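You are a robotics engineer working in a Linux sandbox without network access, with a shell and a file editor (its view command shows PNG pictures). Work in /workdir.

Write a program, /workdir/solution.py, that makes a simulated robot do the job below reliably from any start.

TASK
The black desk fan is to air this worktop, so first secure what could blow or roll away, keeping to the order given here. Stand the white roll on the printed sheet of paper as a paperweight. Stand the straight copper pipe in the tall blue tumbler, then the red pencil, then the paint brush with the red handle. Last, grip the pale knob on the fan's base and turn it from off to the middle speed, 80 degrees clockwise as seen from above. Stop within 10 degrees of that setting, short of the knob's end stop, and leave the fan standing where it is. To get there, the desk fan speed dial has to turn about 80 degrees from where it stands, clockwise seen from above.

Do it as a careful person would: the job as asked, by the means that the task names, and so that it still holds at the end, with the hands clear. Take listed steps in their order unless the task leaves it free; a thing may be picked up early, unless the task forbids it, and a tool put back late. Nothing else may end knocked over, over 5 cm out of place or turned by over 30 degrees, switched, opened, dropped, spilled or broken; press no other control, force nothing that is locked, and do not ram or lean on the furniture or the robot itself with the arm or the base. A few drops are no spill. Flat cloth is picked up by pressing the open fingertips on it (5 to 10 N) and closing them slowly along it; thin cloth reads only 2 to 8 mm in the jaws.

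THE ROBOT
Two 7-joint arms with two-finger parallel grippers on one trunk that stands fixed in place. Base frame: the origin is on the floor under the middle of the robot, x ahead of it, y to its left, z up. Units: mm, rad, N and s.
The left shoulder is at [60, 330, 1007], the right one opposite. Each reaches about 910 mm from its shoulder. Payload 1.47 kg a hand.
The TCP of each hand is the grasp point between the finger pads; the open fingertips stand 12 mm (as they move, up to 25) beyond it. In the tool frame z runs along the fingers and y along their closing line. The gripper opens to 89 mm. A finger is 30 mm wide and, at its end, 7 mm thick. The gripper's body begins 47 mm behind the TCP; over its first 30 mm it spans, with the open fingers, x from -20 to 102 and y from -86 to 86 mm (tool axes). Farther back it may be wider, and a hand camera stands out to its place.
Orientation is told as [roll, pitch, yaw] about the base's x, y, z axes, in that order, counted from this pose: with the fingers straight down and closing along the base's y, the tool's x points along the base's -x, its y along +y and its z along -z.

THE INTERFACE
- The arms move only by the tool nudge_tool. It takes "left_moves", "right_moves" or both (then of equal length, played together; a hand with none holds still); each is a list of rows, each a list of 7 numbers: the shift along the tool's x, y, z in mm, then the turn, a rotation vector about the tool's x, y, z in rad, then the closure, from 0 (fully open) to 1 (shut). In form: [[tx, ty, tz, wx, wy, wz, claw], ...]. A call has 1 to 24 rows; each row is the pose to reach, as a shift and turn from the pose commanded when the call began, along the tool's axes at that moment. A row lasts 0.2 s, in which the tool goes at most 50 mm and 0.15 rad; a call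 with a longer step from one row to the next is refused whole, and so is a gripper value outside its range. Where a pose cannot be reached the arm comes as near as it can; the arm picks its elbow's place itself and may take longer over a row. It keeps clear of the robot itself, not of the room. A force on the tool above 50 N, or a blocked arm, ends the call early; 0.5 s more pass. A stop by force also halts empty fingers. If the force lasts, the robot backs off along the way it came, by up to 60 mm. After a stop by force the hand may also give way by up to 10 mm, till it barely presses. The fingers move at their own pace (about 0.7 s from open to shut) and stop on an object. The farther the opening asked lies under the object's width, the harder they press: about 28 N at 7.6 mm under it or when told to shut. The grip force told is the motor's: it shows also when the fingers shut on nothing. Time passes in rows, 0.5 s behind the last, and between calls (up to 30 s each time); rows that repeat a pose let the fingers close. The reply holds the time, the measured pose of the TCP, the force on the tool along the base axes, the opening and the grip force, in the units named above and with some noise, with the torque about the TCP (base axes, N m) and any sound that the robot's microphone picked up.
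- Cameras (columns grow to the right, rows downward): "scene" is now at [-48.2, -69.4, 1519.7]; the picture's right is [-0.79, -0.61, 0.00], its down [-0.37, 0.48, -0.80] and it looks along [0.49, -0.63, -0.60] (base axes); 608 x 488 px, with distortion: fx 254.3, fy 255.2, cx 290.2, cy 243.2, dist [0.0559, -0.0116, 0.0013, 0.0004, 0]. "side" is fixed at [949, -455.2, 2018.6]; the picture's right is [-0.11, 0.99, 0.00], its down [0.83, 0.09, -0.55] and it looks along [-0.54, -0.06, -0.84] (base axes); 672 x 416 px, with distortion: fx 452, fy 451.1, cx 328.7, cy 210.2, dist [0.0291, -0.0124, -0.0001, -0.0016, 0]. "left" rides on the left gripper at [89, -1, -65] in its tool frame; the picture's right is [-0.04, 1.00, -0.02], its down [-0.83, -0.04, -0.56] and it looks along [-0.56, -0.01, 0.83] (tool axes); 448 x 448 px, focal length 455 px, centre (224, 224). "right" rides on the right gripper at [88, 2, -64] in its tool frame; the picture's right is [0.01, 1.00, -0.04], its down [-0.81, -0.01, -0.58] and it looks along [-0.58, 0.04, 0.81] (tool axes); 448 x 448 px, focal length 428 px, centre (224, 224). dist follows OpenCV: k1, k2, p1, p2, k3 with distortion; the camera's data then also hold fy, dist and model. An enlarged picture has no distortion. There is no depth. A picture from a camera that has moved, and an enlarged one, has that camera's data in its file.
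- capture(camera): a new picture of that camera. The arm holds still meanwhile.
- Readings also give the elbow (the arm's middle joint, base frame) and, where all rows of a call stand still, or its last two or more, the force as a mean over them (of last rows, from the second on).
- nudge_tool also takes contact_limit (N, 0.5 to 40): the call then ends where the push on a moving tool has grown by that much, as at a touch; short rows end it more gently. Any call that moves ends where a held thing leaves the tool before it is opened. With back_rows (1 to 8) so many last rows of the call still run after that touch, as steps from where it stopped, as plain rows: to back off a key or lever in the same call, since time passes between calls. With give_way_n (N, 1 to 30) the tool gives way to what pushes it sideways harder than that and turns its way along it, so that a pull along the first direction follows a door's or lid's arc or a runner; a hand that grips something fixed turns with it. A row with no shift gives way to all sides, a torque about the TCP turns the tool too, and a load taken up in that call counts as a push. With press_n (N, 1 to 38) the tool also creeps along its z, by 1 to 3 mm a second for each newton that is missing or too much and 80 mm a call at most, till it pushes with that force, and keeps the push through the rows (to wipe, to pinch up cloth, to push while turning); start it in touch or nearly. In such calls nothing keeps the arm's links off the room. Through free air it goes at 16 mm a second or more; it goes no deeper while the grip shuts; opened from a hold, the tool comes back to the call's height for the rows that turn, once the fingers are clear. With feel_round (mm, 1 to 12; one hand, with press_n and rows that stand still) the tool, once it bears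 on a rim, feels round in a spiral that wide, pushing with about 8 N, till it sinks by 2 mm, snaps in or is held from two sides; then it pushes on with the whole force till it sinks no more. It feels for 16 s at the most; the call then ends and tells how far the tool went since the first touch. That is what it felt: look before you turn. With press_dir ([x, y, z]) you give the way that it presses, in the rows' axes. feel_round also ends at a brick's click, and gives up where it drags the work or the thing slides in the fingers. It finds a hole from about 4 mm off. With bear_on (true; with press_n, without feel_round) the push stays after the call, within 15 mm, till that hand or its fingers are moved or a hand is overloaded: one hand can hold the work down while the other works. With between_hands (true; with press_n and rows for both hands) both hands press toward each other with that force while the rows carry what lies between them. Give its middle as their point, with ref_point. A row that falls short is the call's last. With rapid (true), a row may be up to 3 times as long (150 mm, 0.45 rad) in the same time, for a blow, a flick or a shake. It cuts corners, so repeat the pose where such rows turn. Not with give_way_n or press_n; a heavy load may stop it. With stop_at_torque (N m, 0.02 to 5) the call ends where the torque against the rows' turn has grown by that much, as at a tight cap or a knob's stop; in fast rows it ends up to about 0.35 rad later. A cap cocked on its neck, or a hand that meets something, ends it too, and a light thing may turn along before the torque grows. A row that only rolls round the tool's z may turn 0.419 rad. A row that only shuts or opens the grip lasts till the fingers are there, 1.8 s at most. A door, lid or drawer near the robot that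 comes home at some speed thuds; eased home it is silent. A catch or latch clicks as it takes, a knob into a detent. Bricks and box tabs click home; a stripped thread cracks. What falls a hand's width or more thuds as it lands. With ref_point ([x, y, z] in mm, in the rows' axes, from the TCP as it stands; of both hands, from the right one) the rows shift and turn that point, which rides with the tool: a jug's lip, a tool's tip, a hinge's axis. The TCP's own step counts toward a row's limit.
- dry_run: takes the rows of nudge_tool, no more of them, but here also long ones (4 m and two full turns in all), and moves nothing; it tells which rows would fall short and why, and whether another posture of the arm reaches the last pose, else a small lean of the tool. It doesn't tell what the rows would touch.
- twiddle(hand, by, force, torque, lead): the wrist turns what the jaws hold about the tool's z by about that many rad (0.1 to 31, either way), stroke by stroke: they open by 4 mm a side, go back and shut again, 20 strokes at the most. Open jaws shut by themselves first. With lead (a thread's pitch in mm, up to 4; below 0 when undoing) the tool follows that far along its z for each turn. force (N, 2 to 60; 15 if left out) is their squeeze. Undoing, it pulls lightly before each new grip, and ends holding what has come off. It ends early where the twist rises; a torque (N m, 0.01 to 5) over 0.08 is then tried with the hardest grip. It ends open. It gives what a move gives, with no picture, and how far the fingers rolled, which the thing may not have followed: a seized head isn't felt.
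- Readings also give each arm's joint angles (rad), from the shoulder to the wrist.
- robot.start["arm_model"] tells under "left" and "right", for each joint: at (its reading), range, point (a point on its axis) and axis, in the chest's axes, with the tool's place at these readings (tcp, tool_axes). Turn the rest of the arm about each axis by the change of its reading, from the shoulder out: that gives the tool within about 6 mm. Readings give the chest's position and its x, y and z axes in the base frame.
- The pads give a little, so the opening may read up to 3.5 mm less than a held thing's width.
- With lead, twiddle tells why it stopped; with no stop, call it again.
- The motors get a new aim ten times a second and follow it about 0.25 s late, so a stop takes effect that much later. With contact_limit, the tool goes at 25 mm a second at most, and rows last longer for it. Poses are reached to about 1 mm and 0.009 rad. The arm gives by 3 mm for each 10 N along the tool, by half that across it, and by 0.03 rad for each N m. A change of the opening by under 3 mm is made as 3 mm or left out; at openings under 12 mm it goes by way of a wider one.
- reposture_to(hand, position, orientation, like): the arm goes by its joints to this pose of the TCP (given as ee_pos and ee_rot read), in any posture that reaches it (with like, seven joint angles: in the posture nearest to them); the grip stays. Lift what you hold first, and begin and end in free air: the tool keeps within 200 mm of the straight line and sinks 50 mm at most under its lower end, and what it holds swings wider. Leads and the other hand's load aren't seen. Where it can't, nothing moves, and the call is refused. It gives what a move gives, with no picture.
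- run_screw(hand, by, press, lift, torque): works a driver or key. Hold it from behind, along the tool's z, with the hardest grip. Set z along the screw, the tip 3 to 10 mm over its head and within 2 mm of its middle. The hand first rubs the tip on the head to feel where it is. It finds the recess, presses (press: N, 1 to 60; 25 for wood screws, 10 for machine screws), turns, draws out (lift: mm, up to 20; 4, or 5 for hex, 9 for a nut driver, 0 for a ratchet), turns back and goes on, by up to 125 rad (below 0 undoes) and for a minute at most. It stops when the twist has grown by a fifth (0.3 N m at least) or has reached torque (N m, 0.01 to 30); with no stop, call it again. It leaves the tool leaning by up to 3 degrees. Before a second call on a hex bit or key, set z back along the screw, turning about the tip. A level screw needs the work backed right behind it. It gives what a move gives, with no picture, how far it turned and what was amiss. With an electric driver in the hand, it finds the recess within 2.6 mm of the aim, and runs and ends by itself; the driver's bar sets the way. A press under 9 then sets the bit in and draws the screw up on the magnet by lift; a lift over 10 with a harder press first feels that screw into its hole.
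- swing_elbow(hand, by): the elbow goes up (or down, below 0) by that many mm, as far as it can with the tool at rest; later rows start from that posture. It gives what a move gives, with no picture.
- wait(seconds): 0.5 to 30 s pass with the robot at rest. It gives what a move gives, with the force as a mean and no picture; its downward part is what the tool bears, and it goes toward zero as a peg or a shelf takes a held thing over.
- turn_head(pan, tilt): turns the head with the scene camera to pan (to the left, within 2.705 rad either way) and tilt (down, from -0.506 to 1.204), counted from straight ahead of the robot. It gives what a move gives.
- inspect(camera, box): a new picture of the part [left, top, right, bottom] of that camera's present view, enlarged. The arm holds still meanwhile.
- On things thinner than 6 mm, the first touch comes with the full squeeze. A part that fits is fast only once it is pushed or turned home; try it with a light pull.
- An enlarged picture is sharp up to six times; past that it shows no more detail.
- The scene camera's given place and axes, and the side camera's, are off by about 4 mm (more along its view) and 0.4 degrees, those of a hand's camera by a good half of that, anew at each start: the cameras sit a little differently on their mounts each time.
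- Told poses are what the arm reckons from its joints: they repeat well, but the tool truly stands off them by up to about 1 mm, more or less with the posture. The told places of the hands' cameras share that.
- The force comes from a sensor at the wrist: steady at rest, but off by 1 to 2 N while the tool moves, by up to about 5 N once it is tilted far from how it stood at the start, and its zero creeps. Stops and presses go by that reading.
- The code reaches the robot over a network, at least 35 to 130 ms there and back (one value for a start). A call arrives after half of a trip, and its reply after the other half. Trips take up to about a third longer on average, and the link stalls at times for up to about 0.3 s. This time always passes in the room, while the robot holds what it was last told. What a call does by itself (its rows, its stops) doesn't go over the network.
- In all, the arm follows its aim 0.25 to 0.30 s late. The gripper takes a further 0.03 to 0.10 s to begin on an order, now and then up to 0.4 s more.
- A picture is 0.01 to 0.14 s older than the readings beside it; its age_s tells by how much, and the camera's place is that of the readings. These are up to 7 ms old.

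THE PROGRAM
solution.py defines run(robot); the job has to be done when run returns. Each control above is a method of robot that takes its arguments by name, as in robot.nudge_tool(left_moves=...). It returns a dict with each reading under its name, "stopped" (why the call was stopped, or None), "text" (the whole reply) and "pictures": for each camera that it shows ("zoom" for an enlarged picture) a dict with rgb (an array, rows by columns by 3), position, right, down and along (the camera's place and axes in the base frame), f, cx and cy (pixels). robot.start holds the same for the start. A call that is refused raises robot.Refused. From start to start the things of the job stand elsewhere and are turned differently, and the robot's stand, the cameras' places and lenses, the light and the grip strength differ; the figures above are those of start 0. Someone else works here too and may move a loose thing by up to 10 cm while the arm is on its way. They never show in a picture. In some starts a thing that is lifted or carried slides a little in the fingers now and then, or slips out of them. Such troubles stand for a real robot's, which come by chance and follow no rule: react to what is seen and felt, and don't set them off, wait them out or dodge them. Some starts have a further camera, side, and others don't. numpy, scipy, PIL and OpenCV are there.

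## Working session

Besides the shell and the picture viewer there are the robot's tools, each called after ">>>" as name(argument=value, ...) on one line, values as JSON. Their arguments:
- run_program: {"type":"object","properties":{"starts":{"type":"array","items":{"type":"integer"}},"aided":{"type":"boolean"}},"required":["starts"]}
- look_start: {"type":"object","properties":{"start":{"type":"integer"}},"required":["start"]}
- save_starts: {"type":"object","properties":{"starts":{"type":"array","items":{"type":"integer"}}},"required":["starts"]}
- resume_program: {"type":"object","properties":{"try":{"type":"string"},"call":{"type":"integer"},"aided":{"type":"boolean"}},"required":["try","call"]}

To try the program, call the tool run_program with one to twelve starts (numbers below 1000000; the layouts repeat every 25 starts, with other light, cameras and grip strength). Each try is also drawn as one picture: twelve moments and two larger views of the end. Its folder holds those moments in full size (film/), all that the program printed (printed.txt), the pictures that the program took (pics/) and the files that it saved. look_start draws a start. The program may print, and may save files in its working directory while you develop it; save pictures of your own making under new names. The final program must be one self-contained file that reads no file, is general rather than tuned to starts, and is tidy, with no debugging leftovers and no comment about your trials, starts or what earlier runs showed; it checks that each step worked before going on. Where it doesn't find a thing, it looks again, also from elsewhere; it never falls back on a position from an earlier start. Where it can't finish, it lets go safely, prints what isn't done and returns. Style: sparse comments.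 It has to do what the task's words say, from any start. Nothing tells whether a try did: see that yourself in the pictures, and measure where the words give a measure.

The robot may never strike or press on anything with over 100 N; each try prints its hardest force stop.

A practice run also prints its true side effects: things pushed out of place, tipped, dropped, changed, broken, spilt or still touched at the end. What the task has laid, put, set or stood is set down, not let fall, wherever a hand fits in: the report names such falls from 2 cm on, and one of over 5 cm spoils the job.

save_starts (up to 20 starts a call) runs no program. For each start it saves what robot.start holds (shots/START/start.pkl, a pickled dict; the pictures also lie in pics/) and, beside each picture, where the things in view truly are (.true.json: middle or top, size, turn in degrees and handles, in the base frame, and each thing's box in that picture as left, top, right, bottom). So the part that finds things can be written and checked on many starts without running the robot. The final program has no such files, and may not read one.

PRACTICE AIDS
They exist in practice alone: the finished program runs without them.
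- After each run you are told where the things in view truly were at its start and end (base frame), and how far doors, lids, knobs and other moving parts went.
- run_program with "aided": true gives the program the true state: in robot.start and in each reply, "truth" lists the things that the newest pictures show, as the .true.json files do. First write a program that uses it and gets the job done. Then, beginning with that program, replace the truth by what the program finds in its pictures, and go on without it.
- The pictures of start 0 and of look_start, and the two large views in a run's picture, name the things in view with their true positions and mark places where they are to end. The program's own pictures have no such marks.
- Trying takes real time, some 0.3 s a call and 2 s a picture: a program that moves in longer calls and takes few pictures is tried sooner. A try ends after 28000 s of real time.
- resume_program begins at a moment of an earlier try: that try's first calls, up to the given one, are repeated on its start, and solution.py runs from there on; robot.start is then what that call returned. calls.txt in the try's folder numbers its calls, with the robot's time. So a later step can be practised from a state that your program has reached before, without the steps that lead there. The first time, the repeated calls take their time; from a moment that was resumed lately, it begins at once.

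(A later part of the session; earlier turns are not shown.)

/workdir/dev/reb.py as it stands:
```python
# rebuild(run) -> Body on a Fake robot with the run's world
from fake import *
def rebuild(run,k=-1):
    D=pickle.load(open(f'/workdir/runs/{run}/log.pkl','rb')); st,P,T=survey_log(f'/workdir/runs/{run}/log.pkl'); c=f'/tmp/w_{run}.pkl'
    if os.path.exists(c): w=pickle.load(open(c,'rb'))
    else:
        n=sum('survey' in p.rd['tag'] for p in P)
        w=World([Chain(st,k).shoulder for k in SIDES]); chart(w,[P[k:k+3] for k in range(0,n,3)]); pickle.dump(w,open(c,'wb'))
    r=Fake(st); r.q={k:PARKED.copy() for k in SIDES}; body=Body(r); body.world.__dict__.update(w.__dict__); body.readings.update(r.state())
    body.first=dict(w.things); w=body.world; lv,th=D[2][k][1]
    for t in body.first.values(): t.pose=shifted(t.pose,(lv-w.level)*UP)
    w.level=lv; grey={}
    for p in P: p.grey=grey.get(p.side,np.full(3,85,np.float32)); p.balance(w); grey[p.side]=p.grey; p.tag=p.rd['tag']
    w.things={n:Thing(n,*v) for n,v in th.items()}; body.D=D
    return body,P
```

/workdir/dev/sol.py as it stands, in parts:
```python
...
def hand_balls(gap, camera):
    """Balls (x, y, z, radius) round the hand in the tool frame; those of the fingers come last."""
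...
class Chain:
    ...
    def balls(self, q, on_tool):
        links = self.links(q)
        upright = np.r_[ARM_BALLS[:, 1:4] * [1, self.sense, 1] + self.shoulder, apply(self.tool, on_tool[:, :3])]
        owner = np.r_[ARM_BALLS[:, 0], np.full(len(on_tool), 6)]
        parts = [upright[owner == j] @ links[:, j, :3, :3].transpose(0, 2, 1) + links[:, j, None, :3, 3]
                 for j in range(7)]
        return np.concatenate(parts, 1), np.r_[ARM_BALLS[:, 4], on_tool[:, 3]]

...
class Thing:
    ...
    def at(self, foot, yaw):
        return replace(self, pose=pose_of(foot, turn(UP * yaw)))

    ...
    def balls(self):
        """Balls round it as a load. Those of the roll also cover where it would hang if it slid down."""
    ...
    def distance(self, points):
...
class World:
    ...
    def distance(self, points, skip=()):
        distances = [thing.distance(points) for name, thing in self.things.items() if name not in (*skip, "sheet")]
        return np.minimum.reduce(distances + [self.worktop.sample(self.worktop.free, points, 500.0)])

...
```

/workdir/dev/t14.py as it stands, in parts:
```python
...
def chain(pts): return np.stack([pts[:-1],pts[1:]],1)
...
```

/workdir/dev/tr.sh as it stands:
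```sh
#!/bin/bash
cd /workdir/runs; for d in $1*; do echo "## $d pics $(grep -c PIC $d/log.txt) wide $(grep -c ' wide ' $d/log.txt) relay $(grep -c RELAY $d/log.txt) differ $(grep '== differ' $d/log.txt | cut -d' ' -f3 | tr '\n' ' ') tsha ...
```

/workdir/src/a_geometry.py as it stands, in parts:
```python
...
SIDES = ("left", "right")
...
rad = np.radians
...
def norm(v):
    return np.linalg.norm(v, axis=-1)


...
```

View /tmp/m.png

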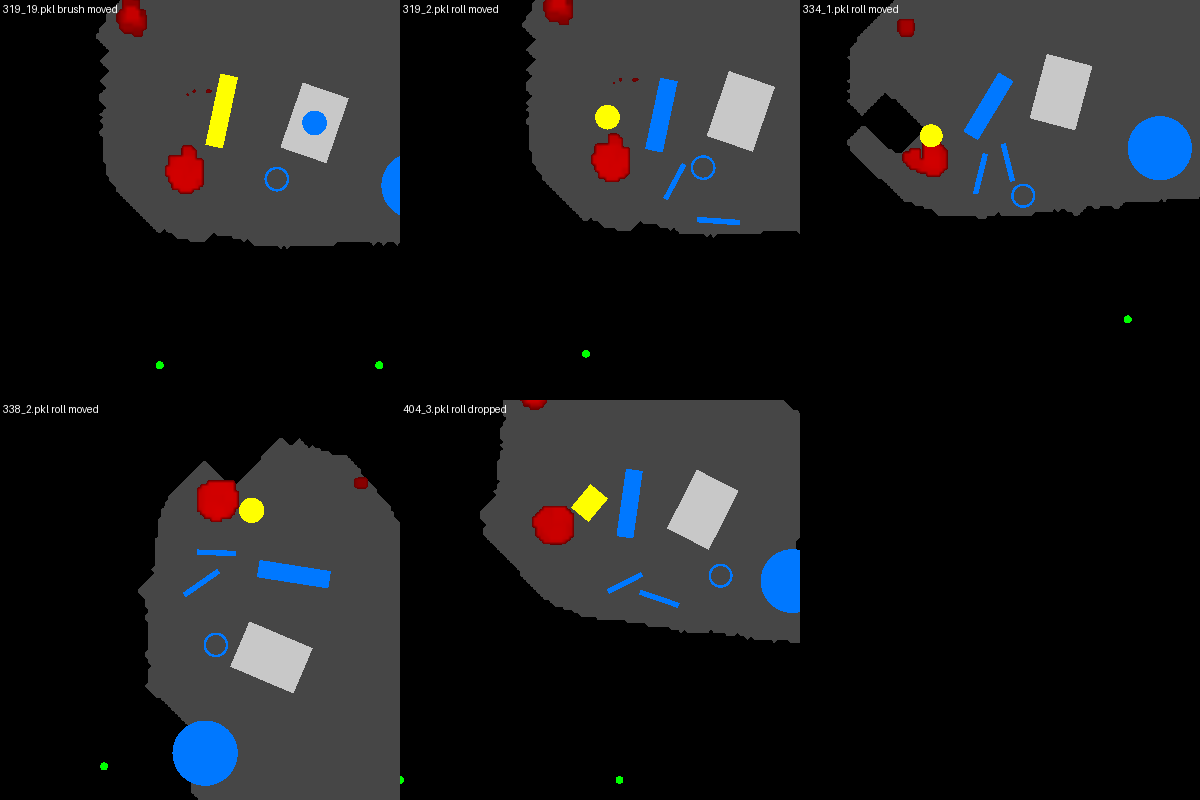

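>>> run_program(starts=[412,413,414,415,416,417,418,419,420,421,422,423])

```text
start 412: the program ran to its end; ended at 554 s after 366 calls; force stops 0; side effects: none; picture: runs/036_start412/film.png
truly, at the start (base frame, mm): masking film roll middle [673.0, 822.0, 900.0], turned -172.0 degrees; delivery note middle [741.0, 478.0, 855.0], its own corners [[664.0, 571.0, 855.0], [628.0, 437.0, 855.0], [818.0, 385.0, 855.0], [855.0, 519.0, 855.0]], 100% lying open; copper pipe offcut middle [521.0, 657.0, 861.0], turned 44.0 degrees; tall tumbler middle [536.0, 536.0, 939.0], turned -132.0 degrees; carpenters pencil middle [445.0, 558.0, 858.0], turned -84.0 degrees; paint brush middle [772.0, 711.0, 862.0], turned -6.0 degrees; desk fan speed dial middle [552.0, 138.0, 899.0], turned to 0.0 degrees (shut 0.0, open 120.0); desk fan vanes middle [569.0, 159.0, 1104.0], turned to 0.0 degrees (shut 0.0, open 180.0); desk fan middle [593.0, 190.0, 1042.0], turned -39.0 degrees
truly, at the end (base frame, mm): masking film roll middle [740.0, 479.0, 900.0], turned 158.0 degrees; delivery note middle [742.0, 478.0, 855.0], its own corners [[664.0, 571.0, 855.0], [628.0, 437.0, 855.0], [819.0, 385.0, 855.0], [855.0, 519.0, 855.0]], 100% lying open; copper pipe offcut middle [537.0, 546.0, 914.0], turned 86.0 degrees; tall tumbler middle [536.0, 536.0, 939.0], turned -132.0 degrees; carpenters pencil middle [546.0, 524.0, 913.0], turned 37.0 degrees; paint brush middle [530.0, 534.0, 967.0], turned -11.0 degrees; desk fan speed dial middle [552.0, 138.0, 899.0], turned to 80.3 degrees (shut 0.0, open 120.0)
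truly, parts that move: desk fan speed dial turns from 0 (shut) to 120 (open) degrees: 0 at the start, 0 to 80.3 on the way, 80.3 at the end; desk fan vanes turns from 0 (shut) to 180 (open) degrees: 0 at the start, 0 to 107859 on the way, 107859 at the end; outer curved door turns from 0 (shut) to 80 (open) degrees: 0 at the start, 0 to 0 on the way, 0 at the end; shallow glass cupboard door turns from 0 (shut) to 100 (open) degrees: 19 at the start, 19 to 19 on the way, 19 at the end; shallow china cupboard door turns from 0 (shut) to 100 (open) degrees: 0 at the start, 0 to 0 on the way, 0 at the end

start 413: the program ran to its end; ended at 668 s after 459 calls; force stops 0; side effects: none; picture: runs/036_start413/film.png
truly, at the start (base frame, mm): masking film roll middle [753.0, -810.0, 906.0], turned 93.0 degrees; delivery note middle [387.0, -833.0, 858.0], its own corners [[491.0, -769.0, 858.0], [362.0, -714.0, 858.0], [284.0, -897.0, 858.0], [413.0, -951.0, 858.0]], 100% lying open; copper pipe offcut middle [703.0, -666.0, 865.0], turned 88.0 degrees; tall tumbler middle [427.0, -666.0, 943.0], turned 36.0 degrees; carpenters pencil middle [616.0, -629.0, 861.0], turned -55.0 degrees; paint brush middle [638.0, -901.0, 866.0], turned -99.0 degrees; desk fan speed dial middle [76.0, -578.0, 903.0], turned to 0.0 degrees (shut 0.0, open 120.0); desk fan vanes middle [86.0, -603.0, 1108.0], turned to 0.0 degrees (shut 0.0, open 180.0)
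truly, at the end (base frame, mm): masking film roll middle [387.0, -833.0, 906.0], turned 53.0 degrees; delivery note middle [387.0, -833.0, 858.0], its own corners [[491.0, -769.0, 858.0], [362.0, -714.0, 858.0], [284.0, -897.0, 858.0], [413.0, -951.0, 858.0]], 100% lying open; copper pipe offcut middle [421.0, -672.0, 918.0], turned -137.0 degrees; tall tumbler middle [427.0, -666.0, 943.0], turned 36.0 degrees; carpenters pencil middle [451.0, -680.0, 921.0], turned 130.0 degrees; paint brush middle [430.0, -660.0, 966.0], turned 154.0 degrees; desk fan speed dial middle [76.0, -578.0, 903.0], turned to 80.1 degrees (shut 0.0, open 120.0)
truly, parts that move: desk fan speed dial turns from 0 (shut) to 120 (open) degrees: 0 at the start, 0 to 80.1 on the way, 80.1 at the end; desk fan vanes turns from 0 (shut) to 180 (open) degrees: 0 at the start, 0 to 111038 on the way, 111038 at the end; shallow glass cupboard door turns from 0 (shut) to 100 (open) degrees: 18.1 at the start, 18.1 to 18.1 on the way, 18.1 at the end; outer curved door turns from 0 (shut) to 80 (open) degrees: 0 at the start, 0 to 0 on the way, 0 at the end; shallow china cupboard door turns from 0 (shut) to 100 (open) degrees: 0 at the start, 0 to 0 on the way, 0 at the end

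start 414: the program ran to its end; ended at 518 s after 340 calls; force stops 0; side effects: none; picture: runs/036_start414/film.png
truly, at the start (base frame, mm): masking film roll middle [810.0, 182.0, 977.0], turned 90.0 degrees; delivery note middle [827.0, -141.0, 927.0], its own corners [[757.0, -27.0, 927.0], [697.0, -168.0, 927.0], [896.0, -254.0, 928.0], [957.0, -114.0, 927.0]], 100% lying open; copper pipe offcut middle [644.0, 107.0, 935.0], turned 66.0 degrees; tall tumbler middle [615.0, -250.0, 1020.0], turned -158.0 degrees; carpenters pencil middle [490.0, 124.0, 931.0], turned -66.0 degrees; paint brush middle [820.0, 87.0, 936.0], turned 177.0 degrees; desk fan speed dial middle [545.0, -444.0, 976.0], turned to 0.0 degrees (shut 0.0, open 120.0); desk fan vanes middle [575.0, -443.0, 1201.0], turned to 0.0 degrees (shut 0.0, open 180.0)
truly, at the end (base frame, mm): masking film roll middle [826.0, -141.0, 977.0], turned 29.0 degrees; delivery note middle [827.0, -141.0, 927.0], its own corners [[758.0, -27.0, 927.0], [697.0, -168.0, 927.0], [896.0, -254.0, 928.0], [957.0, -114.0, 927.0]], 100% lying open; copper pipe offcut middle [623.0, -267.0, 994.0], turned 141.0 degrees; tall tumbler middle [615.0, -250.0, 1020.0], turned -158.0 degrees; carpenters pencil middle [612.0, -262.0, 995.0], turned -111.0 degrees; paint brush middle [617.0, -253.0, 1044.0], turned -41.0 degrees; desk fan speed dial middle [545.0, -444.0, 976.0], turned to 79.8 degrees (shut 0.0, open 120.0)
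truly, parts that move: desk fan speed dial turns from 0 (shut) to 120 (open) degrees: 0 at the start, 0 to 79.9 on the way, 79.8 at the end; desk fan vanes turns from 0 (shut) to 180 (open) degrees: 0 at the start, 0 to 67363.1 on the way, 67363.1 at the end; shallow glass cupboard door turns from 0 (shut) to 100 (open) degrees: 0 at the start, 0 to 0 on the way, 0 at the end

start 415: the program ran to its end; ended at 464 s after 332 calls; force stops 0; side effects: none; picture: runs/036_start415/film.png
truly, at the start (base frame, mm): masking film roll middle [820.0, -562.0, 995.0], turned 151.0 degrees; delivery note middle [545.0, -804.0, 945.0], its own corners [[572.0, -673.0, 945.0], [431.0, -734.0, 945.0], [517.0, -934.0, 945.0], [658.0, -874.0, 945.0]], 100% lying open; copper pipe offcut middle [619.0, -292.0, 952.0], turned 11.0 degrees; tall tumbler middle [490.0, -507.0, 1038.0], turned -65.0 degrees; carpenters pencil middle [403.0, -562.0, 948.0], turned -54.0 degrees; paint brush middle [645.0, -614.0, 953.0], turned -29.0 degrees; desk fan speed dial middle [176.0, -800.0, 994.0], turned to 0.0 degrees (shut 0.0, open 120.0); desk fan vanes middle [173.0, -830.0, 1220.0], turned to 0.0 degrees (shut 0.0, open 180.0); desk fan middle [168.0, -873.0, 1152.0], turned 174.0 degrees
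truly, at the end (base frame, mm): masking film roll middle [544.0, -803.0, 995.0], turned 109.0 degrees; delivery note middle [545.0, -804.0, 945.0], its own corners [[573.0, -673.0, 945.0], [431.0, -734.0, 945.0], [517.0, -934.0, 945.0], [658.0, -874.0, 945.0]], 100% lying open; copper pipe offcut middle [482.0, -508.0, 1010.0], turned -7.0 degrees; tall tumbler middle [490.0, -507.0, 1038.0], turned -65.0 degrees; carpenters pencil middle [481.0, -526.0, 1012.0], turned -30.0 degrees; paint brush middle [491.0, -498.0, 1063.0], turned -105.0 degrees; desk fan speed dial middle [176.0, -800.0, 994.0], turned to 80.7 degrees (shut 0.0, open 120.0)
truly, parts that move: desk fan speed dial turns from 0 (shut) to 120 (open) degrees: 0 at the start, 0 to 80.7 on the way, 80.7 at the end; desk fan vanes turns from 0 (shut) to 180 (open) degrees: 0 at the start, 0 to 86374.5 on the way, 86374.5 at the end; shallow glass cupboard door turns from 0 (shut) to 100 (open) degrees: 18.1 at the start, 18.1 to 18.1 on the way, 18.1 at the end

start 416: the program ran to its end; ended at 582 s after 372 calls; force stops 0; side effects: none; picture: runs/036_start416/film.png
truly, at the start (base frame, mm): masking film roll middle [401.0, 848.0, 1003.0], turned -130.0 degrees; delivery note middle [631.0, 554.0, 954.0], its own corners [[498.0, 573.0, 954.0], [568.0, 434.0, 954.0], [765.0, 534.0, 955.0], [695.0, 673.0, 954.0]], 100% lying open; copper pipe offcut middle [364.0, 461.0, 962.0], turned -5.0 degrees; tall tumbler middle [528.0, 309.0, 1049.0], turned -66.0 degrees; carpenters pencil middle [285.0, 379.0, 958.0], turned 165.0 degrees; paint brush middle [463.0, 766.0, 963.0], turned 56.0 degrees; desk fan speed dial middle [642.0, 178.0, 1004.0], turned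 to 0.0 degrees (shut 0.0, open 120.0)
truly, at the end (base frame, mm): masking film roll middle [632.0, 555.0, 1004.0], turned 111.0 degrees; delivery note middle [631.0, 554.0, 954.0], its own corners [[498.0, 573.0, 954.0], [568.0, 434.0, 954.0], [765.0, 535.0, 955.0], [694.0, 673.0, 954.0]], 100% lying open; copper pipe offcut middle [531.0, 294.0, 1022.0], turned 60.0 degrees; tall tumbler middle [528.0, 309.0, 1049.0], turned -66.0 degrees; carpenters pencil middle [542.0, 312.0, 1020.0], turned 92.0 degrees; paint brush middle [529.0, 307.0, 1074.0], turned -49.0 degrees; desk fan speed dial middle [644.0, 176.0, 1004.0], turned to 82.3 degrees (shut 0.0, open 120.0)
truly, parts that move: desk fan speed dial turns from 0 (shut) to 120 (open) degrees: 0 at the start, 0 to 82.3 on the way, 82.3 at the end; desk fan vanes turns from 0 (shut) to 180 (open) degrees: 0 at the start, 0 to 144182 on the way, 144182 at the end; shallow glass cupboard door turns from 0 (shut) to 100 (open) degrees: 0 at the start, 0 to 0 on the way, 0 at the end

start 417: the program ran to its end; ended at 478 s after 337 calls; force stops 0; side effects: none; picture: runs/036_start417/film.png
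truly, at the start (base frame, mm): masking film roll middle [546.0, 822.0, 1010.0], turned -51.0 degrees; delivery note middle [739.0, 513.0, 958.0], its own corners [[608.0, 545.0, 958.0], [666.0, 400.0, 958.0], [871.0, 482.0, 959.0], [813.0, 627.0, 958.0]], 100% lying open; copper pipe offcut middle [402.0, 548.0, 966.0], turned 9.0 degrees; tall tumbler middle [444.0, 445.0, 1053.0], turned 126.0 degrees; carpenters pencil middle [561.0, 374.0, 962.0], turned -127.0 degrees; paint brush middle [569.0, 672.0, 967.0], turned -138.0 degrees; desk fan speed dial middle [740.0, 98.0, 1008.0], turned to 0.0 degrees (shut 0.0, open 120.0); drink shaker lid middle [313.0, 831.0, 1162.0], turned -138.0 degrees; drink shaker middle [313.0, 831.0, 1044.0], turned -138.0 degrees
truly, at the end (base frame, mm): masking film roll middle [738.0, 513.0, 1010.0], turned -81.0 degrees; delivery note middle [739.0, 513.0, 958.0], its own corners [[608.0, 544.0, 958.0], [666.0, 400.0, 958.0], [871.0, 482.0, 959.0], [813.0, 627.0, 958.0]], 100% lying open; copper pipe offcut middle [449.0, 436.0, 1025.0], turned 87.0 degrees; tall tumbler middle [444.0, 445.0, 1053.0], turned 126.0 degrees; carpenters pencil middle [420.0, 455.0, 1029.0], turned 153.0 degrees; paint brush middle [438.0, 445.0, 1078.0], turned 5.0 degrees; desk fan speed dial middle [741.0, 98.0, 1008.0], turned to 83.2 degrees (shut 0.0, open 120.0)
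truly, parts that move: desk fan speed dial turns from 0 (shut) to 120 (open) degrees: 0 at the start, 0 to 83.2 on the way, 83.2 at the end; desk fan vanes turns from 0 (shut) to 180 (open) degrees: 0 at the start, 0 to 138480 on the way, 138480 at the end; shallow glass cupboard door turns from 0 (shut) to 100 (open) degrees: 0 at the start, 0 to 0 on the way, 0 at the end

start 418: the program ran to its end; ended at 434 s after 289 calls; force stops 0; side effects: none; picture: runs/036_start418/film.png
truly, at the start (base frame, mm): masking film roll middle [155.0, 915.0, 876.0], turned -159.0 degrees; delivery note middle [459.0, 956.0, 829.0], its own corners [[361.0, 889.0, 829.0], [489.0, 840.0, 829.0], [558.0, 1022.0, 829.0], [430.0, 1071.0, 829.0]], 100% lying open; copper pipe offcut middle [362.0, 667.0, 836.0], turned 167.0 degrees; tall tumbler middle [534.0, 656.0, 912.0], turned 73.0 degrees; carpenters pencil middle [262.0, 785.0, 832.0], turned -8.0 degrees; paint brush middle [256.0, 940.0, 837.0], turned -91.0 degrees; desk fan speed dial middle [736.0, 702.0, 873.0], turned to 0.0 degrees (shut 0.0, open 120.0); drink shaker lid middle [-8.0, 808.0, 1006.0], turned -109.0 degrees; drink shaker middle [-8.0, 808.0, 904.0], turned -109.0 degrees
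truly, at the end (base frame, mm): masking film roll middle [460.0, 956.0, 876.0], turned 112.0 degrees; delivery note middle [459.0, 956.0, 829.0], its own corners [[361.0, 890.0, 829.0], [489.0, 841.0, 829.0], [558.0, 1022.0, 829.0], [430.0, 1071.0, 829.0]], 100% lying open; copper pipe offcut middle [531.0, 667.0, 888.0], turned -131.0 degrees; tall tumbler middle [534.0, 656.0, 912.0], turned 73.0 degrees; carpenters pencil middle [547.0, 635.0, 891.0], turned -85.0 degrees; paint brush middle [529.0, 648.0, 935.0], turned 133.0 degrees; desk fan speed dial middle [736.0, 702.0, 873.0], turned to 79.0 degrees (shut 0.0, open 120.0)
truly, parts that move: desk fan speed dial turns from 0 (shut) to 120 (open) degrees: 0 at the start, 0 to 86.5 on the way, 79 at the end; desk fan vanes turns from 0 (shut) to 180 (open) degrees: 0 at the start, 0 to 92970.7 on the way, 92970.7 at the end; shallow glass cupboard door turns from 0 (shut) to 100 (open) degrees: 0 at the start, 0 to 0 on the way, 0 at the end; shallow china cupboard door turns from 0 (shut) to 100 (open) degrees: 0 at the start, 0 to 0 on the way, 0 at the end

start 419: the program ran to its end; ended at 698 s after 486 calls; force stops 0; side effects: none; picture: runs/036_start419/film.png
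truly, at the start (base frame, mm): masking film roll middle [819.0, 207.0, 900.0], turned 81.0 degrees; delivery note middle [789.0, -135.0, 854.0], its own corners [[718.0, -36.0, 854.0], [672.0, -168.0, 854.0], [860.0, -234.0, 854.0], [907.0, -102.0, 854.0]], 100% lying open; copper pipe offcut middle [578.0, 63.0, 860.0], turned 153.0 degrees; tall tumbler middle [621.0, -21.0, 939.0], turned -86.0 degrees; carpenters pencil middle [459.0, -76.0, 857.0], turned -95.0 degrees; paint brush middle [779.0, 106.0, 861.0], turned -12.0 degrees; desk fan speed dial middle [548.0, -467.0, 898.0], turned to 0.0 degrees (shut 0.0, open 120.0); drink shaker lid middle [636.0, 250.0, 1037.0], turned 153.0 degrees
truly, at the end (base frame, mm): masking film roll middle [794.0, -134.0, 901.0], turned 104.0 degrees; delivery note middle [789.0, -135.0, 854.0], its own corners [[717.0, -36.0, 854.0], [671.0, -169.0, 854.0], [860.0, -234.0, 854.0], [906.0, -101.0, 854.0]], 100% lying open; copper pipe offcut middle [630.0, -33.0, 914.0], turned -93.0 degrees; tall tumbler middle [621.0, -21.0, 939.0], turned -86.0 degrees; carpenters pencil middle [605.0, -31.0, 914.0], turned 130.0 degrees; paint brush middle [626.0, -20.0, 962.0], turned -51.0 degrees; desk fan speed dial middle [549.0, -467.0, 898.0], turned to 82.3 degrees (shut 0.0, open 120.0)
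truly, parts that move: desk fan speed dial turns from 0 (shut) to 120 (open) degrees: 0 at the start, 0 to 82.3 on the way, 82.3 at the end; desk fan vanes turns from 0 (shut) to 180 (open) degrees: 0 at the start, 0 to 170657 on the way, 170657 at the end; shallow glass cupboard door turns from 0 (shut) to 100 (open) degrees: 0 at the start, 0 to 0 on the way, 0 at the end; shallow china cupboard door turns from 0 (shut) to 100 (open) degrees: 18.2 at the start, 18.2 to 18.2 on the way, 18.2 at the end

start 420: the program ran to its end; ended at 462 s after 309 calls; force stops 0; side effects: none; picture: runs/036_start420/film.png
truly, at the start (base frame, mm): masking film roll middle [548.0, 810.0, 1015.0], turned -127.0 degrees; delivery note middle [756.0, 493.0, 962.0], its own corners [[622.0, 523.0, 962.0], [683.0, 377.0, 962.0], [889.0, 463.0, 962.0], [829.0, 609.0, 962.0]], 100% lying open; copper pipe offcut middle [243.0, 563.0, 970.0], turned 111.0 degrees; tall tumbler middle [578.0, 237.0, 1058.0], turned -103.0 degrees; carpenters pencil middle [401.0, 364.0, 966.0], turned -173.0 degrees; paint brush middle [505.0, 666.0, 971.0], turned 130.0 degrees; desk fan speed dial middle [757.0, 64.0, 1012.0], turned to 0.0 degrees (shut 0.0, open 120.0); drink shaker lid middle [316.0, 798.0, 1161.0], turned -140.0 degrees; drink shaker middle [316.0, 798.0, 1046.0], turned -140.0 degrees
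truly, at the end (base frame, mm): masking film roll middle [756.0, 492.0, 1015.0], turned 142.0 degrees; delivery note middle [756.0, 493.0, 962.0], its own corners [[622.0, 523.0, 962.0], [683.0, 377.0, 962.0], [890.0, 464.0, 962.0], [828.0, 610.0, 962.0]], 100% lying open; copper pipe offcut middle [580.0, 249.0, 1029.0], turned -42.0 degrees; tall tumbler middle [578.0, 237.0, 1058.0], turned -103.0 degrees; carpenters pencil middle [562.0, 236.0, 1032.0], turned 114.0 degrees; paint brush middle [578.0, 238.0, 1082.0], turned 125.0 degrees; desk fan speed dial middle [756.0, 64.0, 1012.0], turned to 81.7 degrees (shut 0.0, open 120.0)
truly, parts that move: desk fan speed dial turns from 0 (shut) to 120 (open) degrees: 0 at the start, 0 to 81.7 on the way, 81.7 at the end; desk fan vanes turns from 0 (shut) to 180 (open) degrees: 0 at the start, 0 to 127099 on the way, 127099 at the end

start 421: the program ran to its end; ended at 506 s after 329 calls; force stops 0; side effects: none; picture: runs/036_start421/film.png
truly, at the start (base frame, mm): masking film roll middle [560.0, 845.0, 1021.0], turned 54.0 degrees; delivery note middle [727.0, 516.0, 969.0], its own corners [[591.0, 541.0, 969.0], [657.0, 396.0, 969.0], [862.0, 490.0, 969.0], [796.0, 635.0, 969.0]], 100% lying open; copper pipe offcut middle [237.0, 602.0, 977.0], turned 153.0 degrees; tall tumbler middle [512.0, 240.0, 1066.0], turned 144.0 degrees; carpenters pencil middle [367.0, 448.0, 973.0], turned 153.0 degrees; paint brush middle [492.0, 625.0, 978.0], turned -127.0 degrees; desk fan speed dial middle [793.0, 72.0, 1020.0], turned to 0.0 degrees (shut 0.0, open 120.0)
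truly, at the end (base frame, mm): masking film roll middle [729.0, 516.0, 1021.0], turned -6.0 degrees; delivery note middle [727.0, 516.0, 969.0], its own corners [[591.0, 541.0, 969.0], [657.0, 396.0, 969.0], [862.0, 490.0, 969.0], [796.0, 635.0, 969.0]], 100% lying open; copper pipe offcut middle [513.0, 261.0, 1038.0], turned -57.0 degrees; tall tumbler middle [509.0, 248.0, 1066.0], turned 142.0 degrees; carpenters pencil middle [502.0, 223.0, 1041.0], turned 152.0 degrees; paint brush middle [502.0, 244.0, 1091.0], turned 124.0 degrees; desk fan speed dial middle [794.0, 72.0, 1020.0], turned to 81.7 degrees (shut 0.0, open 120.0)
truly, parts that move: desk fan speed dial turns from 0 (shut) to 120 (open) degrees: 0 at the start, 0 to 81.7 on the way, 81.7 at the end; desk fan vanes turns from 0 (shut) to 180 (open) degrees: 0 at the start, 0 to 123085 on the way, 123085 at the end; shallow glass cupboard door turns from 0 (shut) to 100 (open) degrees: 0 at the start, 0 to 0 on the way, 0 at the end

start 422: the program ran to its end; ended at 461 s after 304 calls; force stops 0; side effects: none; picture: runs/036_start422/film.png
truly, at the start (base frame, mm): masking film roll middle [700.0, -878.0, 952.0], turned -11.0 degrees; delivery note middle [421.0, -1048.0, 905.0], its own corners [[436.0, -920.0, 905.0], [306.0, -992.0, 905.0], [407.0, -1176.0, 905.0], [537.0, -1104.0, 905.0]], 100% lying open; copper pipe offcut middle [303.0, -845.0, 912.0], turned 38.0 degrees; tall tumbler middle [161.0, -881.0, 995.0], turned 134.0 degrees; carpenters pencil middle [420.0, -577.0, 908.0], turned 106.0 degrees; paint brush middle [545.0, -861.0, 913.0], turned 135.0 degrees; desk fan speed dial middle [10.0, -1135.0, 952.0], turned to 0.0 degrees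 (shut 0.0, open 120.0)
truly, at the end (base frame, mm): masking film roll middle [421.0, -1048.0, 953.0], turned -71.0 degrees; delivery note middle [422.0, -1049.0, 905.0], its own corners [[437.0, -921.0, 905.0], [307.0, -992.0, 905.0], [406.0, -1176.0, 905.0], [537.0, -1106.0, 905.0]], 100% lying open; copper pipe offcut middle [168.0, -895.0, 969.0], turned -60.0 degrees; tall tumbler middle [161.0, -881.0, 995.0], turned 134.0 degrees; carpenters pencil middle [139.0, -889.0, 972.0], turned -162.0 degrees; paint brush middle [160.0, -884.0, 1018.0], turned -97.0 degrees; desk fan speed dial middle [-10.0, -1163.0, 952.0], turned to 80.4 degrees (shut 0.0, open 120.0)
truly, parts that move: desk fan speed dial turns from 0 (shut) to 120 (open) degrees: 0 at the start, 0 to 89.8 on the way, 80.4 at the end; desk fan vanes turns from 0 (shut) to 180 (open) degrees: 0 at the start, 0 to 126396 on the way, 126396 at the end; shallow glass cupboard door turns from 0 (shut) to 100 (open) degrees: 18.2 at the start, 18.2 to 18.2 on the way, 18.2 at the end

start 423: the program ran to its end; ended at 589 s after 408 calls; force stops 0; side effects: none; picture: runs/036_start423/film.png
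truly, at the start (base frame, mm): masking film roll middle [844.0, 366.0, 1004.0], turned -64.0 degrees; delivery note middle [810.0, 21.0, 954.0], its own corners [[724.0, 127.0, 953.0], [682.0, -24.0, 953.0], [896.0, -84.0, 954.0], [939.0, 67.0, 953.0]], 100% lying open; copper pipe offcut middle [685.0, 170.0, 961.0], turned 28.0 degrees; tall tumbler middle [529.0, 50.0, 1049.0], turned -46.0 degrees; carpenters pencil middle [545.0, 254.0, 957.0], turned -134.0 degrees; paint brush middle [777.0, 251.0, 962.0], turned -178.0 degrees; desk fan speed dial middle [586.0, -259.0, 1003.0], turned to 0.0 degrees (shut 0.0, open 120.0); drink shaker lid middle [552.0, 508.0, 1162.0], turned -174.0 degrees; desk fan vanes middle [604.0, -284.0, 1234.0], turned to 0.0 degrees (shut 0.0, open 180.0); drink shaker middle [552.0, 508.0, 1041.0], turned -174.0 degrees
truly, at the end (base frame, mm): masking film roll middle [811.0, 21.0, 1005.0], turned -158.0 degrees; delivery note middle [811.0, 22.0, 953.0], its own corners [[726.0, 128.0, 953.0], [682.0, -23.0, 953.0], [896.0, -85.0, 954.0], [940.0, 66.0, 953.0]], 100% lying open; copper pipe offcut middle [542.0, 62.0, 1021.0], turned -140.0 degrees; tall tumbler middle [529.0, 50.0, 1049.0], turned -46.0 degrees; carpenters pencil middle [546.0, 44.0, 1023.0], turned 48.0 degrees; paint brush middle [532.0, 50.0, 1073.0], turned 25.0 degrees; desk fan speed dial middle [586.0, -258.0, 1003.0], turned to 79.6 degrees (shut 0.0, open 120.0)
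truly, parts that move: desk fan speed dial turns from 0 (shut) to 120 (open) degrees: 0 at the start, 0 to 79.6 on the way, 79.6 at the end; desk fan vanes turns from 0 (shut) to 180 (open) degrees: 0 at the start, 0 to 95631.3 on the way, 95631.3 at the end
```

```bash
cd /workdir/dev; ./tr.sh 036 | cut -c1-130; n=$(grep -n "== differ" ../runs/036_start422/log.txt | tail -1 | cut -d: -f1); sed -n "$n,\$p" ../runs/036_start422/log.txt | sed -E 's/ +/ /g; s/\[ /[/g; s/ridge_bearing>find>//; s/>swing>reposture//' | cut -c1-150 | head -70; grep '== survey' ../runs/036_start422/log.txt | sed -E 's/.*\| fan/fan/'
```

```text
## 036_start412 pics 46 wide 0 relay 1 differ 0.75 0.51 1.08  tshare 0.99 1.0 1.0 
## 036_start413 pics 58 wide 1 relay 2 differ 1.03 0.54 0.48  tshare 1.0 1.0 1.0 
56:   NOWAY the arm took another posture than planned
133:TROUBLE Trouble the arm was stopped: stopped (right hand): the held thing left the tool; the commanded pose is now the measure
## 036_start414 pics 49 wide 0 relay 0 differ 1.1 0.39 0.74  tshare 1.0 1.0 1.0 
258:TROUBLE Trouble the jaws did not close on the pencil as they should 
## 036_start415 pics 46 wide 0 relay 0 differ 0.88 0.61 0.79  tshare 1.0 1.0 1.0 
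119:TROUBLE Trouble the roll is no longer where it was seen 
## 036_start416 pics 49 wide 1 relay 0 differ 0.85 0.57 0.7  tshare 1.0 1.0 1.0 
## 036_start417 pics 43 wide 0 relay 0 differ 0.83 0.45 0.68  tshare 1.0 1.0 1.0 
## 036_start418 pics 45 wide 0 relay 0 differ 0.79 0.48 0.62  tshare 1.0 0.99 1.0 
## 036_start419 pics 55 wide 0 relay 3 differ 0.71 0.52 0.81  tshare 1.0 1.0 1.0 
346:TROUBLE Trouble the brush slipped out of the fingers 
## 036_start420 pics 44 wide 0 relay 0 differ 0.99 0.57 0.81  tshare 0.99 0.99 1.0 
## 036_start421 pics 47 wide 0 relay 0 differ 1.02 0.55 0.74  tshare 1.0 1.0 0.96 
210:TROUBLE Trouble the jaws did not close on the pencil as they should 
## 036_start422 pics 45 wide 0 relay 0 differ 0.72 0.35 0.68  tshare 1.0 0.99 0.98 
## 036_start423 pics 47 wide 0 relay 0 differ 0.91 0.56 0.87  tshare 1.0 0.97 0.99 
== differ 0.68
== free_hands [] cpu0
 218 t337.3 repos r face [103.8 -842.4 1193.6] F [0.6 0.6 -0.5] M [-0.12, 0.07, -0.07] g 88.9 
 219 t338.4 repos r face [59.6 -850.9 1182.4] F [0.3 0.5 0.1] M [-0.07, 0.06, -0.04] g 88.9 
 220 t339.5 repos r face [-3.3 -862.7 1181.9] F [0.2 0.7 0.2] M [-0.08, 0.05, -0.05] g 88.9 
 221 t340.8 repos r face [-116.2 -869.6 1197.8] F [0.5 1.2 0.5] M [-0.06, 0.09, -0.13] g 88.9 
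 222 t342.2 repos r face [-56.1 -912.4 1156.7] F [0.9 1. 0.4] M [-0.04, 0.1, -0.16] g 88.9 
 223 t343.4 repos r face [-30.1 -951.9 1108.2] F [0.2 0.9 0.1] M [-0.03, 0.05, -0.1] g 88.9 
 224 t344.7 repos r face [-33.1 -980.3 1064.4] F [1.2 1.1 0.5] M [0.01, 0.12, -0.24] g 88.9 
 225 t345.9 repos r face [-60.7 -1003.6 1009.8] F [0.8 0.9 0.3] M [0.02, 0.06, -0.17] g 88.9 
 PIC 38 right knob find el40 [0.7]
== find ['knob'] [11.8 -1137.6 940.3] yaw 175 [31.1 31.1 25.2] cpu1
 227 t347.8 repos r face [-62.5 -1029.3 1012.2] F [1. 1.4 -0.1] M [-0.03, 0.05, -0.24] g 88.9 
 228 t348.8 repos r face [-66.4 -1046.6 1012.7] F [1.2 1.4 0.1] M [-0.02, 0.08, -0.27] g 88.9 
 229 t349.8 repos r face [-74.9 -1054.6 1009.9] F [0.9 1. 0.9] M [0.07, 0.13, -0.22] g 88.9 
 230 t350.8 repos r face [-88.4 -1055.9 1009.1] F [0.9 0.7 0.5] M [0.02, 0.09, -0.16] g 88.9 
 PIC 39 right knob find el40 [0.5]
== find ['knob'] [12.3 -1136.7 940.5] yaw 175 [31.3 31.3 25.4] cpu1
 232 t354.1 nudge r stroke>approach_knob>jaws [-88.4 -1055.9 1008.9] F [0.8 1.1 0.6] M [0.02, 0.1, -0.2] g 50.8 
 233 t355.2 repos r stroke>approach_knob [-30.6 -1101.2 987.6] F [0.9 0.9 0.2] M [-0.02, 0.08, -0.17] g 50.8 
 234 t358.0 nudge r stroke>feel [7.3 -1133. 964.9] F [0.7 0.8 0.9] M [0.04, 0.12, -0.15] g 50.8 
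 235 t359.6 nudge r stroke>jaws [8. -1132.7 964. ] F [2.4 2.9 0.7] M [0.03, 0.13, -0.14] g 30.2 
 236 t361.8 nudge r stroke [9.1 -1131.9 964. ] F [1.4 0. 0.4] M [-0.09, 0.06, -0.24] g 30.2 
 237 t363.2 nudge r stroke>jaws [9. -1131.9 964. ] F [1.2 1. 0.5] M [0.02, 0.08, -0.21] g 51.5 
 238 t364.6 nudge r stroke [-8.8 -1087.2 986.8] F [1.5 0.8 0.1] M [-0.01, 0.07, -0.24] g 51.5 
== stroke [] 80.0 -> 26.7 cpu1
 239 t366.2 repos r stroke>approach_knob [-24.5 -1102. 1014.5] F [1. 1. 0.4] M [0.01, 0.08, -0.2] g 51.5 
 240 t367.1 repos r stroke>approach_knob [-39.3 -1110. 1038.1] F [1.7 1.3 0.5] M [0.03, 0.1, -0.3] g 51.5 
 241 t368.0 repos r stroke>approach_knob [-52.4 -1110.4 1053.2] F [1.2 1.2 0.5] M [0.01, 0.1, -0.25] g 51.5 
 242 t369.8 repos r stroke>approach_knob [-68.4 -1104.4 1066.9] F [1. 1. 0.6] M [0.03, 0.11, -0.21] g 51.5 
 243 t371.6 repos r stroke>approach_knob [-31.5 -1101.7 988.5] F [0.9 0.7 0.3] M [0.0, 0.09, -0.17] g 51.5 
 244 t375.1 nudge r stroke>feel [7.1 -1132.2 963.1] F [1. 1.1 0.5] M [-0.01, 0.11, -0.22] g 51.5 
 245 t376.8 nudge r stroke>jaws [7.3 -1132. 963. ] F [1.5 1.7 0.6] M [0.0, 0.11, -0.22] g 31.0 
 246 t379.0 nudge r stroke [9. -1131.2 963. ] F [-0.3 0.6 0.4] M [-0.06, 0.14, -0.27] g 31.0 
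 247 t380.6 nudge r stroke>jaws [9.4 -1130.7 963. ] F [0.5 0.3 0.4] M [0.07, 0.0, -0.19] g 51.1 click
 248 t382.0 nudge r stroke [-8.4 -1086.6 985.5] F [1.3 1. 0.3] M [0.01, 0.09, -0.23] g 51.1 
== stroke [] 53.3 -> 26.6 cpu1
 249 t383.6 repos r stroke>approach_knob [-21.2 -1098.7 1010.6] F [1.4 1.1 0.5] M [0.01, 0.1, -0.26] g 51.1 
 250 t384.5 repos r stroke>approach_knob [-34.7 -1103.1 1029.1] F [1.4 1.2 0.8] M [0.04, 0.13, -0.25] g 51.1 
 251 t385.5 repos r stroke>approach_knob [-51.9 -1100.2 1040.9] F [0.7 0.9 0.2] M [-0.03, 0.08, -0.15] g 51.1 
 252 t386.4 repos r stroke>approach_knob [-39.8 -1104. 1010.5] F [1.1 0.4 0.6] M [0.02, 0.11, -0.15] g 51.1 
 253 t388.2 repos r stroke>approach_knob [-30.6 -1101.2 987.9] F [1. 0.9 0.5] M [0.0, 0.11, -0.19] g 51.1 
 254 t391.8 nudge r stroke>feel [6.8 -1133.2 964.1] F [1. 0.8 0.5] M [0.0, 0.11, -0.18] g 51.1 
 255 t393.4 nudge r stroke>jaws [7.6 -1132.9 964.1] F [2.7 2.8 0.6] M [0.0, 0.13, -0.14] g 31.0 
 256 t395.6 nudge r stroke [8.8 -1131.7 963.9] F [2.6 0.1 0.6] M [0.02, 0.08, -0.25] g 31.0 
 257 t397.0 nudge r stroke>jaws [8.7 -1131.7 964. ] F [1.4 0.8 0.6] M [0.05, 0.1, -0.23] g 51.1 
 258 t398.4 nudge r stroke [-10.4 -1087.1 986.9] F [2. 0.3 0.1] M [0.02, 0.09, -0.29] g 51.1 
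== stroke [] 26.7 -> 27.0 cpu0
 259 t400.1 nudge r face>jaws [-10.3 -1087.2 987.4] F [1.5 0.5 0.5] M [0.06, 0.09, -0.23] g 88.9 
 260 t401.1 repos r face [-31.4 -1064.1 995.6] F [1.5 0.6 0.6] M [0.04, 0.09, -0.24] g 88.9 
 261 t402.3 repos r face [-55.7 -1026.8 1009.3] F [0.9 1. 0.4] M [0.03, 0.06, -0.21] g 88.9 
 PIC 40 right knob find el40 [0.8]
== find ['knob'] [11.5 -1138. 940.5] yaw 86 [31.3 31.3 25.4] cpu1
 263 t404.5 repos r face [-39.1 -1029.6 1019.9] F [1.8 0.9 0.7] M [0.07, 0.07, -0.29] g 88.9 
 264 t405.7 repos r face [-12.7 -1011.2 1009.8] F [1.5 0.9 0.5] M [0.04, 0.05, -0.24] g 88.9 
 PIC 41 right knob find el40 [1.2]
 266 t407.4 repos r face [-34.9 -1050.6 1039.1] F [1.6 1.2 0.7] M [0.08, 0.05, -0.29] g 88.9 
 267 t409.2 repos r face [-46.2 -1070.8 1052. ] F [1.4 1. 0.7] M [0.09, 0.06, -0.24] g 88.9 
 268 t410.1 repos r face [-57.1 -1080.1 1053.7] F [1.9 1. 0.4] M [0.06, 0.04, -0.33] g 88.9 
 269 t411.2 repos r face [-71.4 -1078.5 1041.1] F [1.1 0.8 0.5] M [0.04, 0.07, -0.19] g 88.9 
 270 t412.2 repos r face [-88.2 -1057.3 1010.1] F [0.2 0.8 0.7] M [0.03, 0.09, -0.12] g 88.9 
 PIC 42 right knob find el40 [0.5]
== find ['knob'] [12.2 -1137.1 940.5] yaw 85 [31.3 31.3 25.4] cpu1
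 272 t414.8 nudge r stroke>approach_knob>jaws [-88.2 -1057.1 1009.3] F [0.8 0.9 0.6] M [0.02, 0.1, -0.18] g 50.8 
 273 t416.0 repos r stroke>approach_knob [-48.1 -1086.4 998.1] F [1. 1.1 0.7] M [0.02, 0.11, -0.22] g 50.8 
 274 t417.0 repos r stroke>approach_knob [-23.7 -1094.9 988. ] F [1.6 0.6 0.4] M [-0.01, 0.1, -0.24] g 50.8 
 275 t420.6 nudge r stroke>feel [7.9 -1132.8 963.6] F [1.2 1. 0.4] M [-0.01, 0.11, -0.23] g 50.8 
 276 t422.0 nudge r stroke>jaws [7.9 -1132.9 964. ] F [3.1 -0.9 0.4] M [-0.03, 0.1, -0.26] g 31.0 
 277 t423.3 nudge r stroke [7.4 -1133.3 964. ] F [3.1 2.8 1.4] M [0.06, 0.17, -0.22] g 31.0 
 278 t424.9 nudge r stroke>jaws [6.5 -1133. 963.6] F [1. 1.1 0.4] M [-0.02, 0.1, -0.22] g 51.1 
fan [    5.7 -1113.8   902.5] yaw 163 [391.8 391.8 391.8]  | knob [    5.7 -1113.8   938.4] yaw 163 [31.7 31.7 25.7]  cpu8
```

```bash
cd /workdir/dev && tail -32 ../runs/036_start422/log.txt | sed -E 's/ +/ /g; s/\[ /[/g; s/ridge_bearing>find>//; s/>swing>reposture//; s/ M \[[^]]*\]//' | cut -c1-120; cat > t48.py <<'E'
# t48 RUN from to [fanyaw] : clearances of logged postures
from reb import *
np.set_printoptions(precision=2,suppress=True,linewidth=200)
body,P=rebuild(sys.argv[1]); w=body.world; C=body.D[3]; f=w.things['fan']
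fans=[f]+[f.at(f.foot,rad(float(y))) for y in sys.argv[4:]]; prev=None
for n,ctl,rd,load,like in C[int(sys.argv[2])-2:int(sys.argv[3])]:
    if rd['left'][0] is None: continue
    if prev:
        s=max(SIDES,key=lambda s:norm(np.array(rd[s][0])-prev[s][0])); arm=body.arms[SIDES.index(s)]
        q=np.linspace(prev[s][0],rd[s][0],8); c,r=arm.chain.balls(q,hand_balls(rd[s][1],arm.camera))
        print(n,q[-1],*[f'{(F.distance(c)-r).min():.0f}@{(F.distance(c)-r).min(0).argmin()}' for F in fans])
    prev=rd
E
python3 t48.py 036_start422 279 304 175
```

```text
 278 t424.9 nudge r stroke>jaws [6.5 -1133. 963.6] F [1. 1.1 0.4] g 51.1 
 279 t427.1 nudge r stroke [-29.4 -1101.8 986.6] F [0.5 1.1 0.5] g 51.1 
== stroke [] -9.5 -> -9.4 cpu0
 280 t428.8 nudge r face>jaws [-29.4 -1101.8 986.7] F [0.9 1.1 0.4] g 88.9 
 281 t430.0 repos r face [-39.7 -1089.2 1001.2] F [1.4 1.1 0.5] g 88.9 
 282 t431.2 repos r face [-49.6 -1066. 1009.9] F [1.2 1. 0.6] g 88.9 
 283 t433.1 repos r face [-55. -1027.4 1009.9] F [1.4 1.1 0.9] g 88.9 
 PIC 43 right knob find el40 [0.8]
== find ['knob'] [11.1 -1138.3 940.5] yaw 95 [31.3 31.3 25.4] cpu1
 285 t435.4 repos r face [-96.8 -1001.1 949.9] F [1.6 0.7 0.4] g 88.9 
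 286 t437.6 repos r face [-151.6 -1000.1 1017.1] F [1.4 0.1 0.6] g 88.9 
 287 t439.1 repos r face [-128.6 -1006. 1004. ] F [1.3 0.2 0.3] g 88.9 
 288 t440.3 repos r face [-82.1 -1014.6 1006. ] F [1.7 0.4 0.6] g 88.9 
 289 t441.3 repos r face [-27.7 -1016.4 1007.6] F [2. -0.3 0.7] g 88.9 
 290 t442.4 repos r face [31.2 -1010.5 1009.4] F [1.8 0.4 1. ] g 88.9 
 PIC 44 right knob find el40 [0.6]
== find ['knob'] [9.3 -1138.5 940.8] yaw 95 [31.6 31.6 25.6] cpu1
== free_hands [] cpu0
== free_hands [] cpu0
 292 t445.4 repos r park [10.8 -1021.2 1023.6] F [1.8 0.7 0.5] g 88.9 
 293 t447.2 repos r park [-11.3 -1030.5 1042. ] F [2. 0.7 0.6] g 88.9 
 294 t448.1 repos r park [-33.6 -1036.3 1063.2] F [2.7 1.8 -1.1] g 88.9 
 295 t449.0 repos r park [-53.7 -1038.7 1085.1] F [0.4 4. -4.3] g 88.6 
 296 t450.0 repos r park [-75.1 -1038.1 1113.8] F [-0.2 4.7 -1.4] g 88.9 
 297 t450.9 repos r park [-91.8 -1036. 1142.2] F [1.5 0.2 0.2] g 88.9 
 298 t452.1 repos r park [-123.4 -1022.7 1188.8] F [1.9 0.2 0.4] g 88.9 
 299 t453.4 repos r park [-161.7 -988.1 1255.8] F [1.3 0.1 0.5] g 88.9 
 300 t454.4 repos r park [77.8 -1016.5 1332.3] F [2.5 -0.3 1.2] g 88.9 
 301 t455.5 repos r park [292.1 -926.1 1444.8] F [2.2 1.1 0.4] g 88.9 
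 302 t457.4 repos r park [414. -731.9 1578.3] F [1. 1.1 1.1] g 88.9 
 303 t458.7 repos r park [396.6 -506.1 1692. ] F [0.8 1.3 1. ] g 88.9 
 304 t460.6 repos r park [256.9 -330.7 1756.1] F [0. 1.2 0.8] g 88.9 
279 [-1.75  0.94 -0.38  1.08  1.71  1.32 -1.91] 14@54 8@54
280 [ 0.01 -0.34  0.    0.57 -0.01  1.22  0.01] 1215@4 1206@4
281 [-1.73  0.82 -0.37  1.26  1.77  1.25 -2.01] 50@48 49@48
282 [-1.71  0.68 -0.36  1.48  1.85  1.19 -2.15] 56@54 50@54
283 [-1.67  0.51 -0.37  1.75  1.95  1.11 -2.29] 65@54 57@54
285 [-1.57  0.45 -0.36  1.78  1.51  0.59 -1.83] 87@54 77@54
286 [-1.5   0.38 -0.32  1.83  1.03  0.04 -1.35] 97@54 89@54
287 [-1.5   0.43 -0.23  1.93  0.71 -0.3  -0.89] 98@29 80@29
288 [-1.45  0.47 -0.22  2.    0.49 -0.53 -0.55] 68@29 51@29
289 [-1.49  0.5  -0.1   2.05  0.36 -0.73 -0.37] 54@29 39@29
290 [-1.43  0.54 -0.13  2.1   0.19 -0.91 -0.1 ] 54@29 38@29
292 [-1.35  0.52 -0.26  2.06  0.2  -0.81  0.02] 36@54 32@54
293 [-1.29  0.5  -0.35  2.02  0.23 -0.69  0.1 ] 18@54 6@54
294 [-1.23  0.48 -0.46  1.97  0.24 -0.57  0.21] 12@54 1@54
295 [-1.19  0.45 -0.56  1.94  0.24 -0.47  0.31] 13@54 -1@40
296 [-1.18  0.42 -0.59  1.89  0.31 -0.37  0.33] 13@40 -2@40
297 [-1.06  0.41 -0.73  1.82  0.46 -0.24  0.34] 20@40 2@40
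298 [-0.94  0.38 -0.96  1.76  0.33 -0.04  0.69] 34@38 17@38
299 [-0.78  0.33 -1.25  1.65  0.38  0.26  0.94] 82@40 68@40
300 [-0.61  0.22 -1.05  1.46  0.34  0.43  0.76] 54@49 40@49
301 [-0.4   0.08 -0.88  1.26  0.25  0.6   0.59] 54@49 49@49
302 [-0.17 -0.07 -0.66  1.04  0.14  0.8   0.4 ] 265@41 269@41
303 [-0.14 -0.2  -0.28  0.81  0.07  1.01  0.2 ] 491@39 494@39
304 [-0.02 -0.36 -0.    0.62  0.03  1.19 -0.01] 570@11 559@11
```

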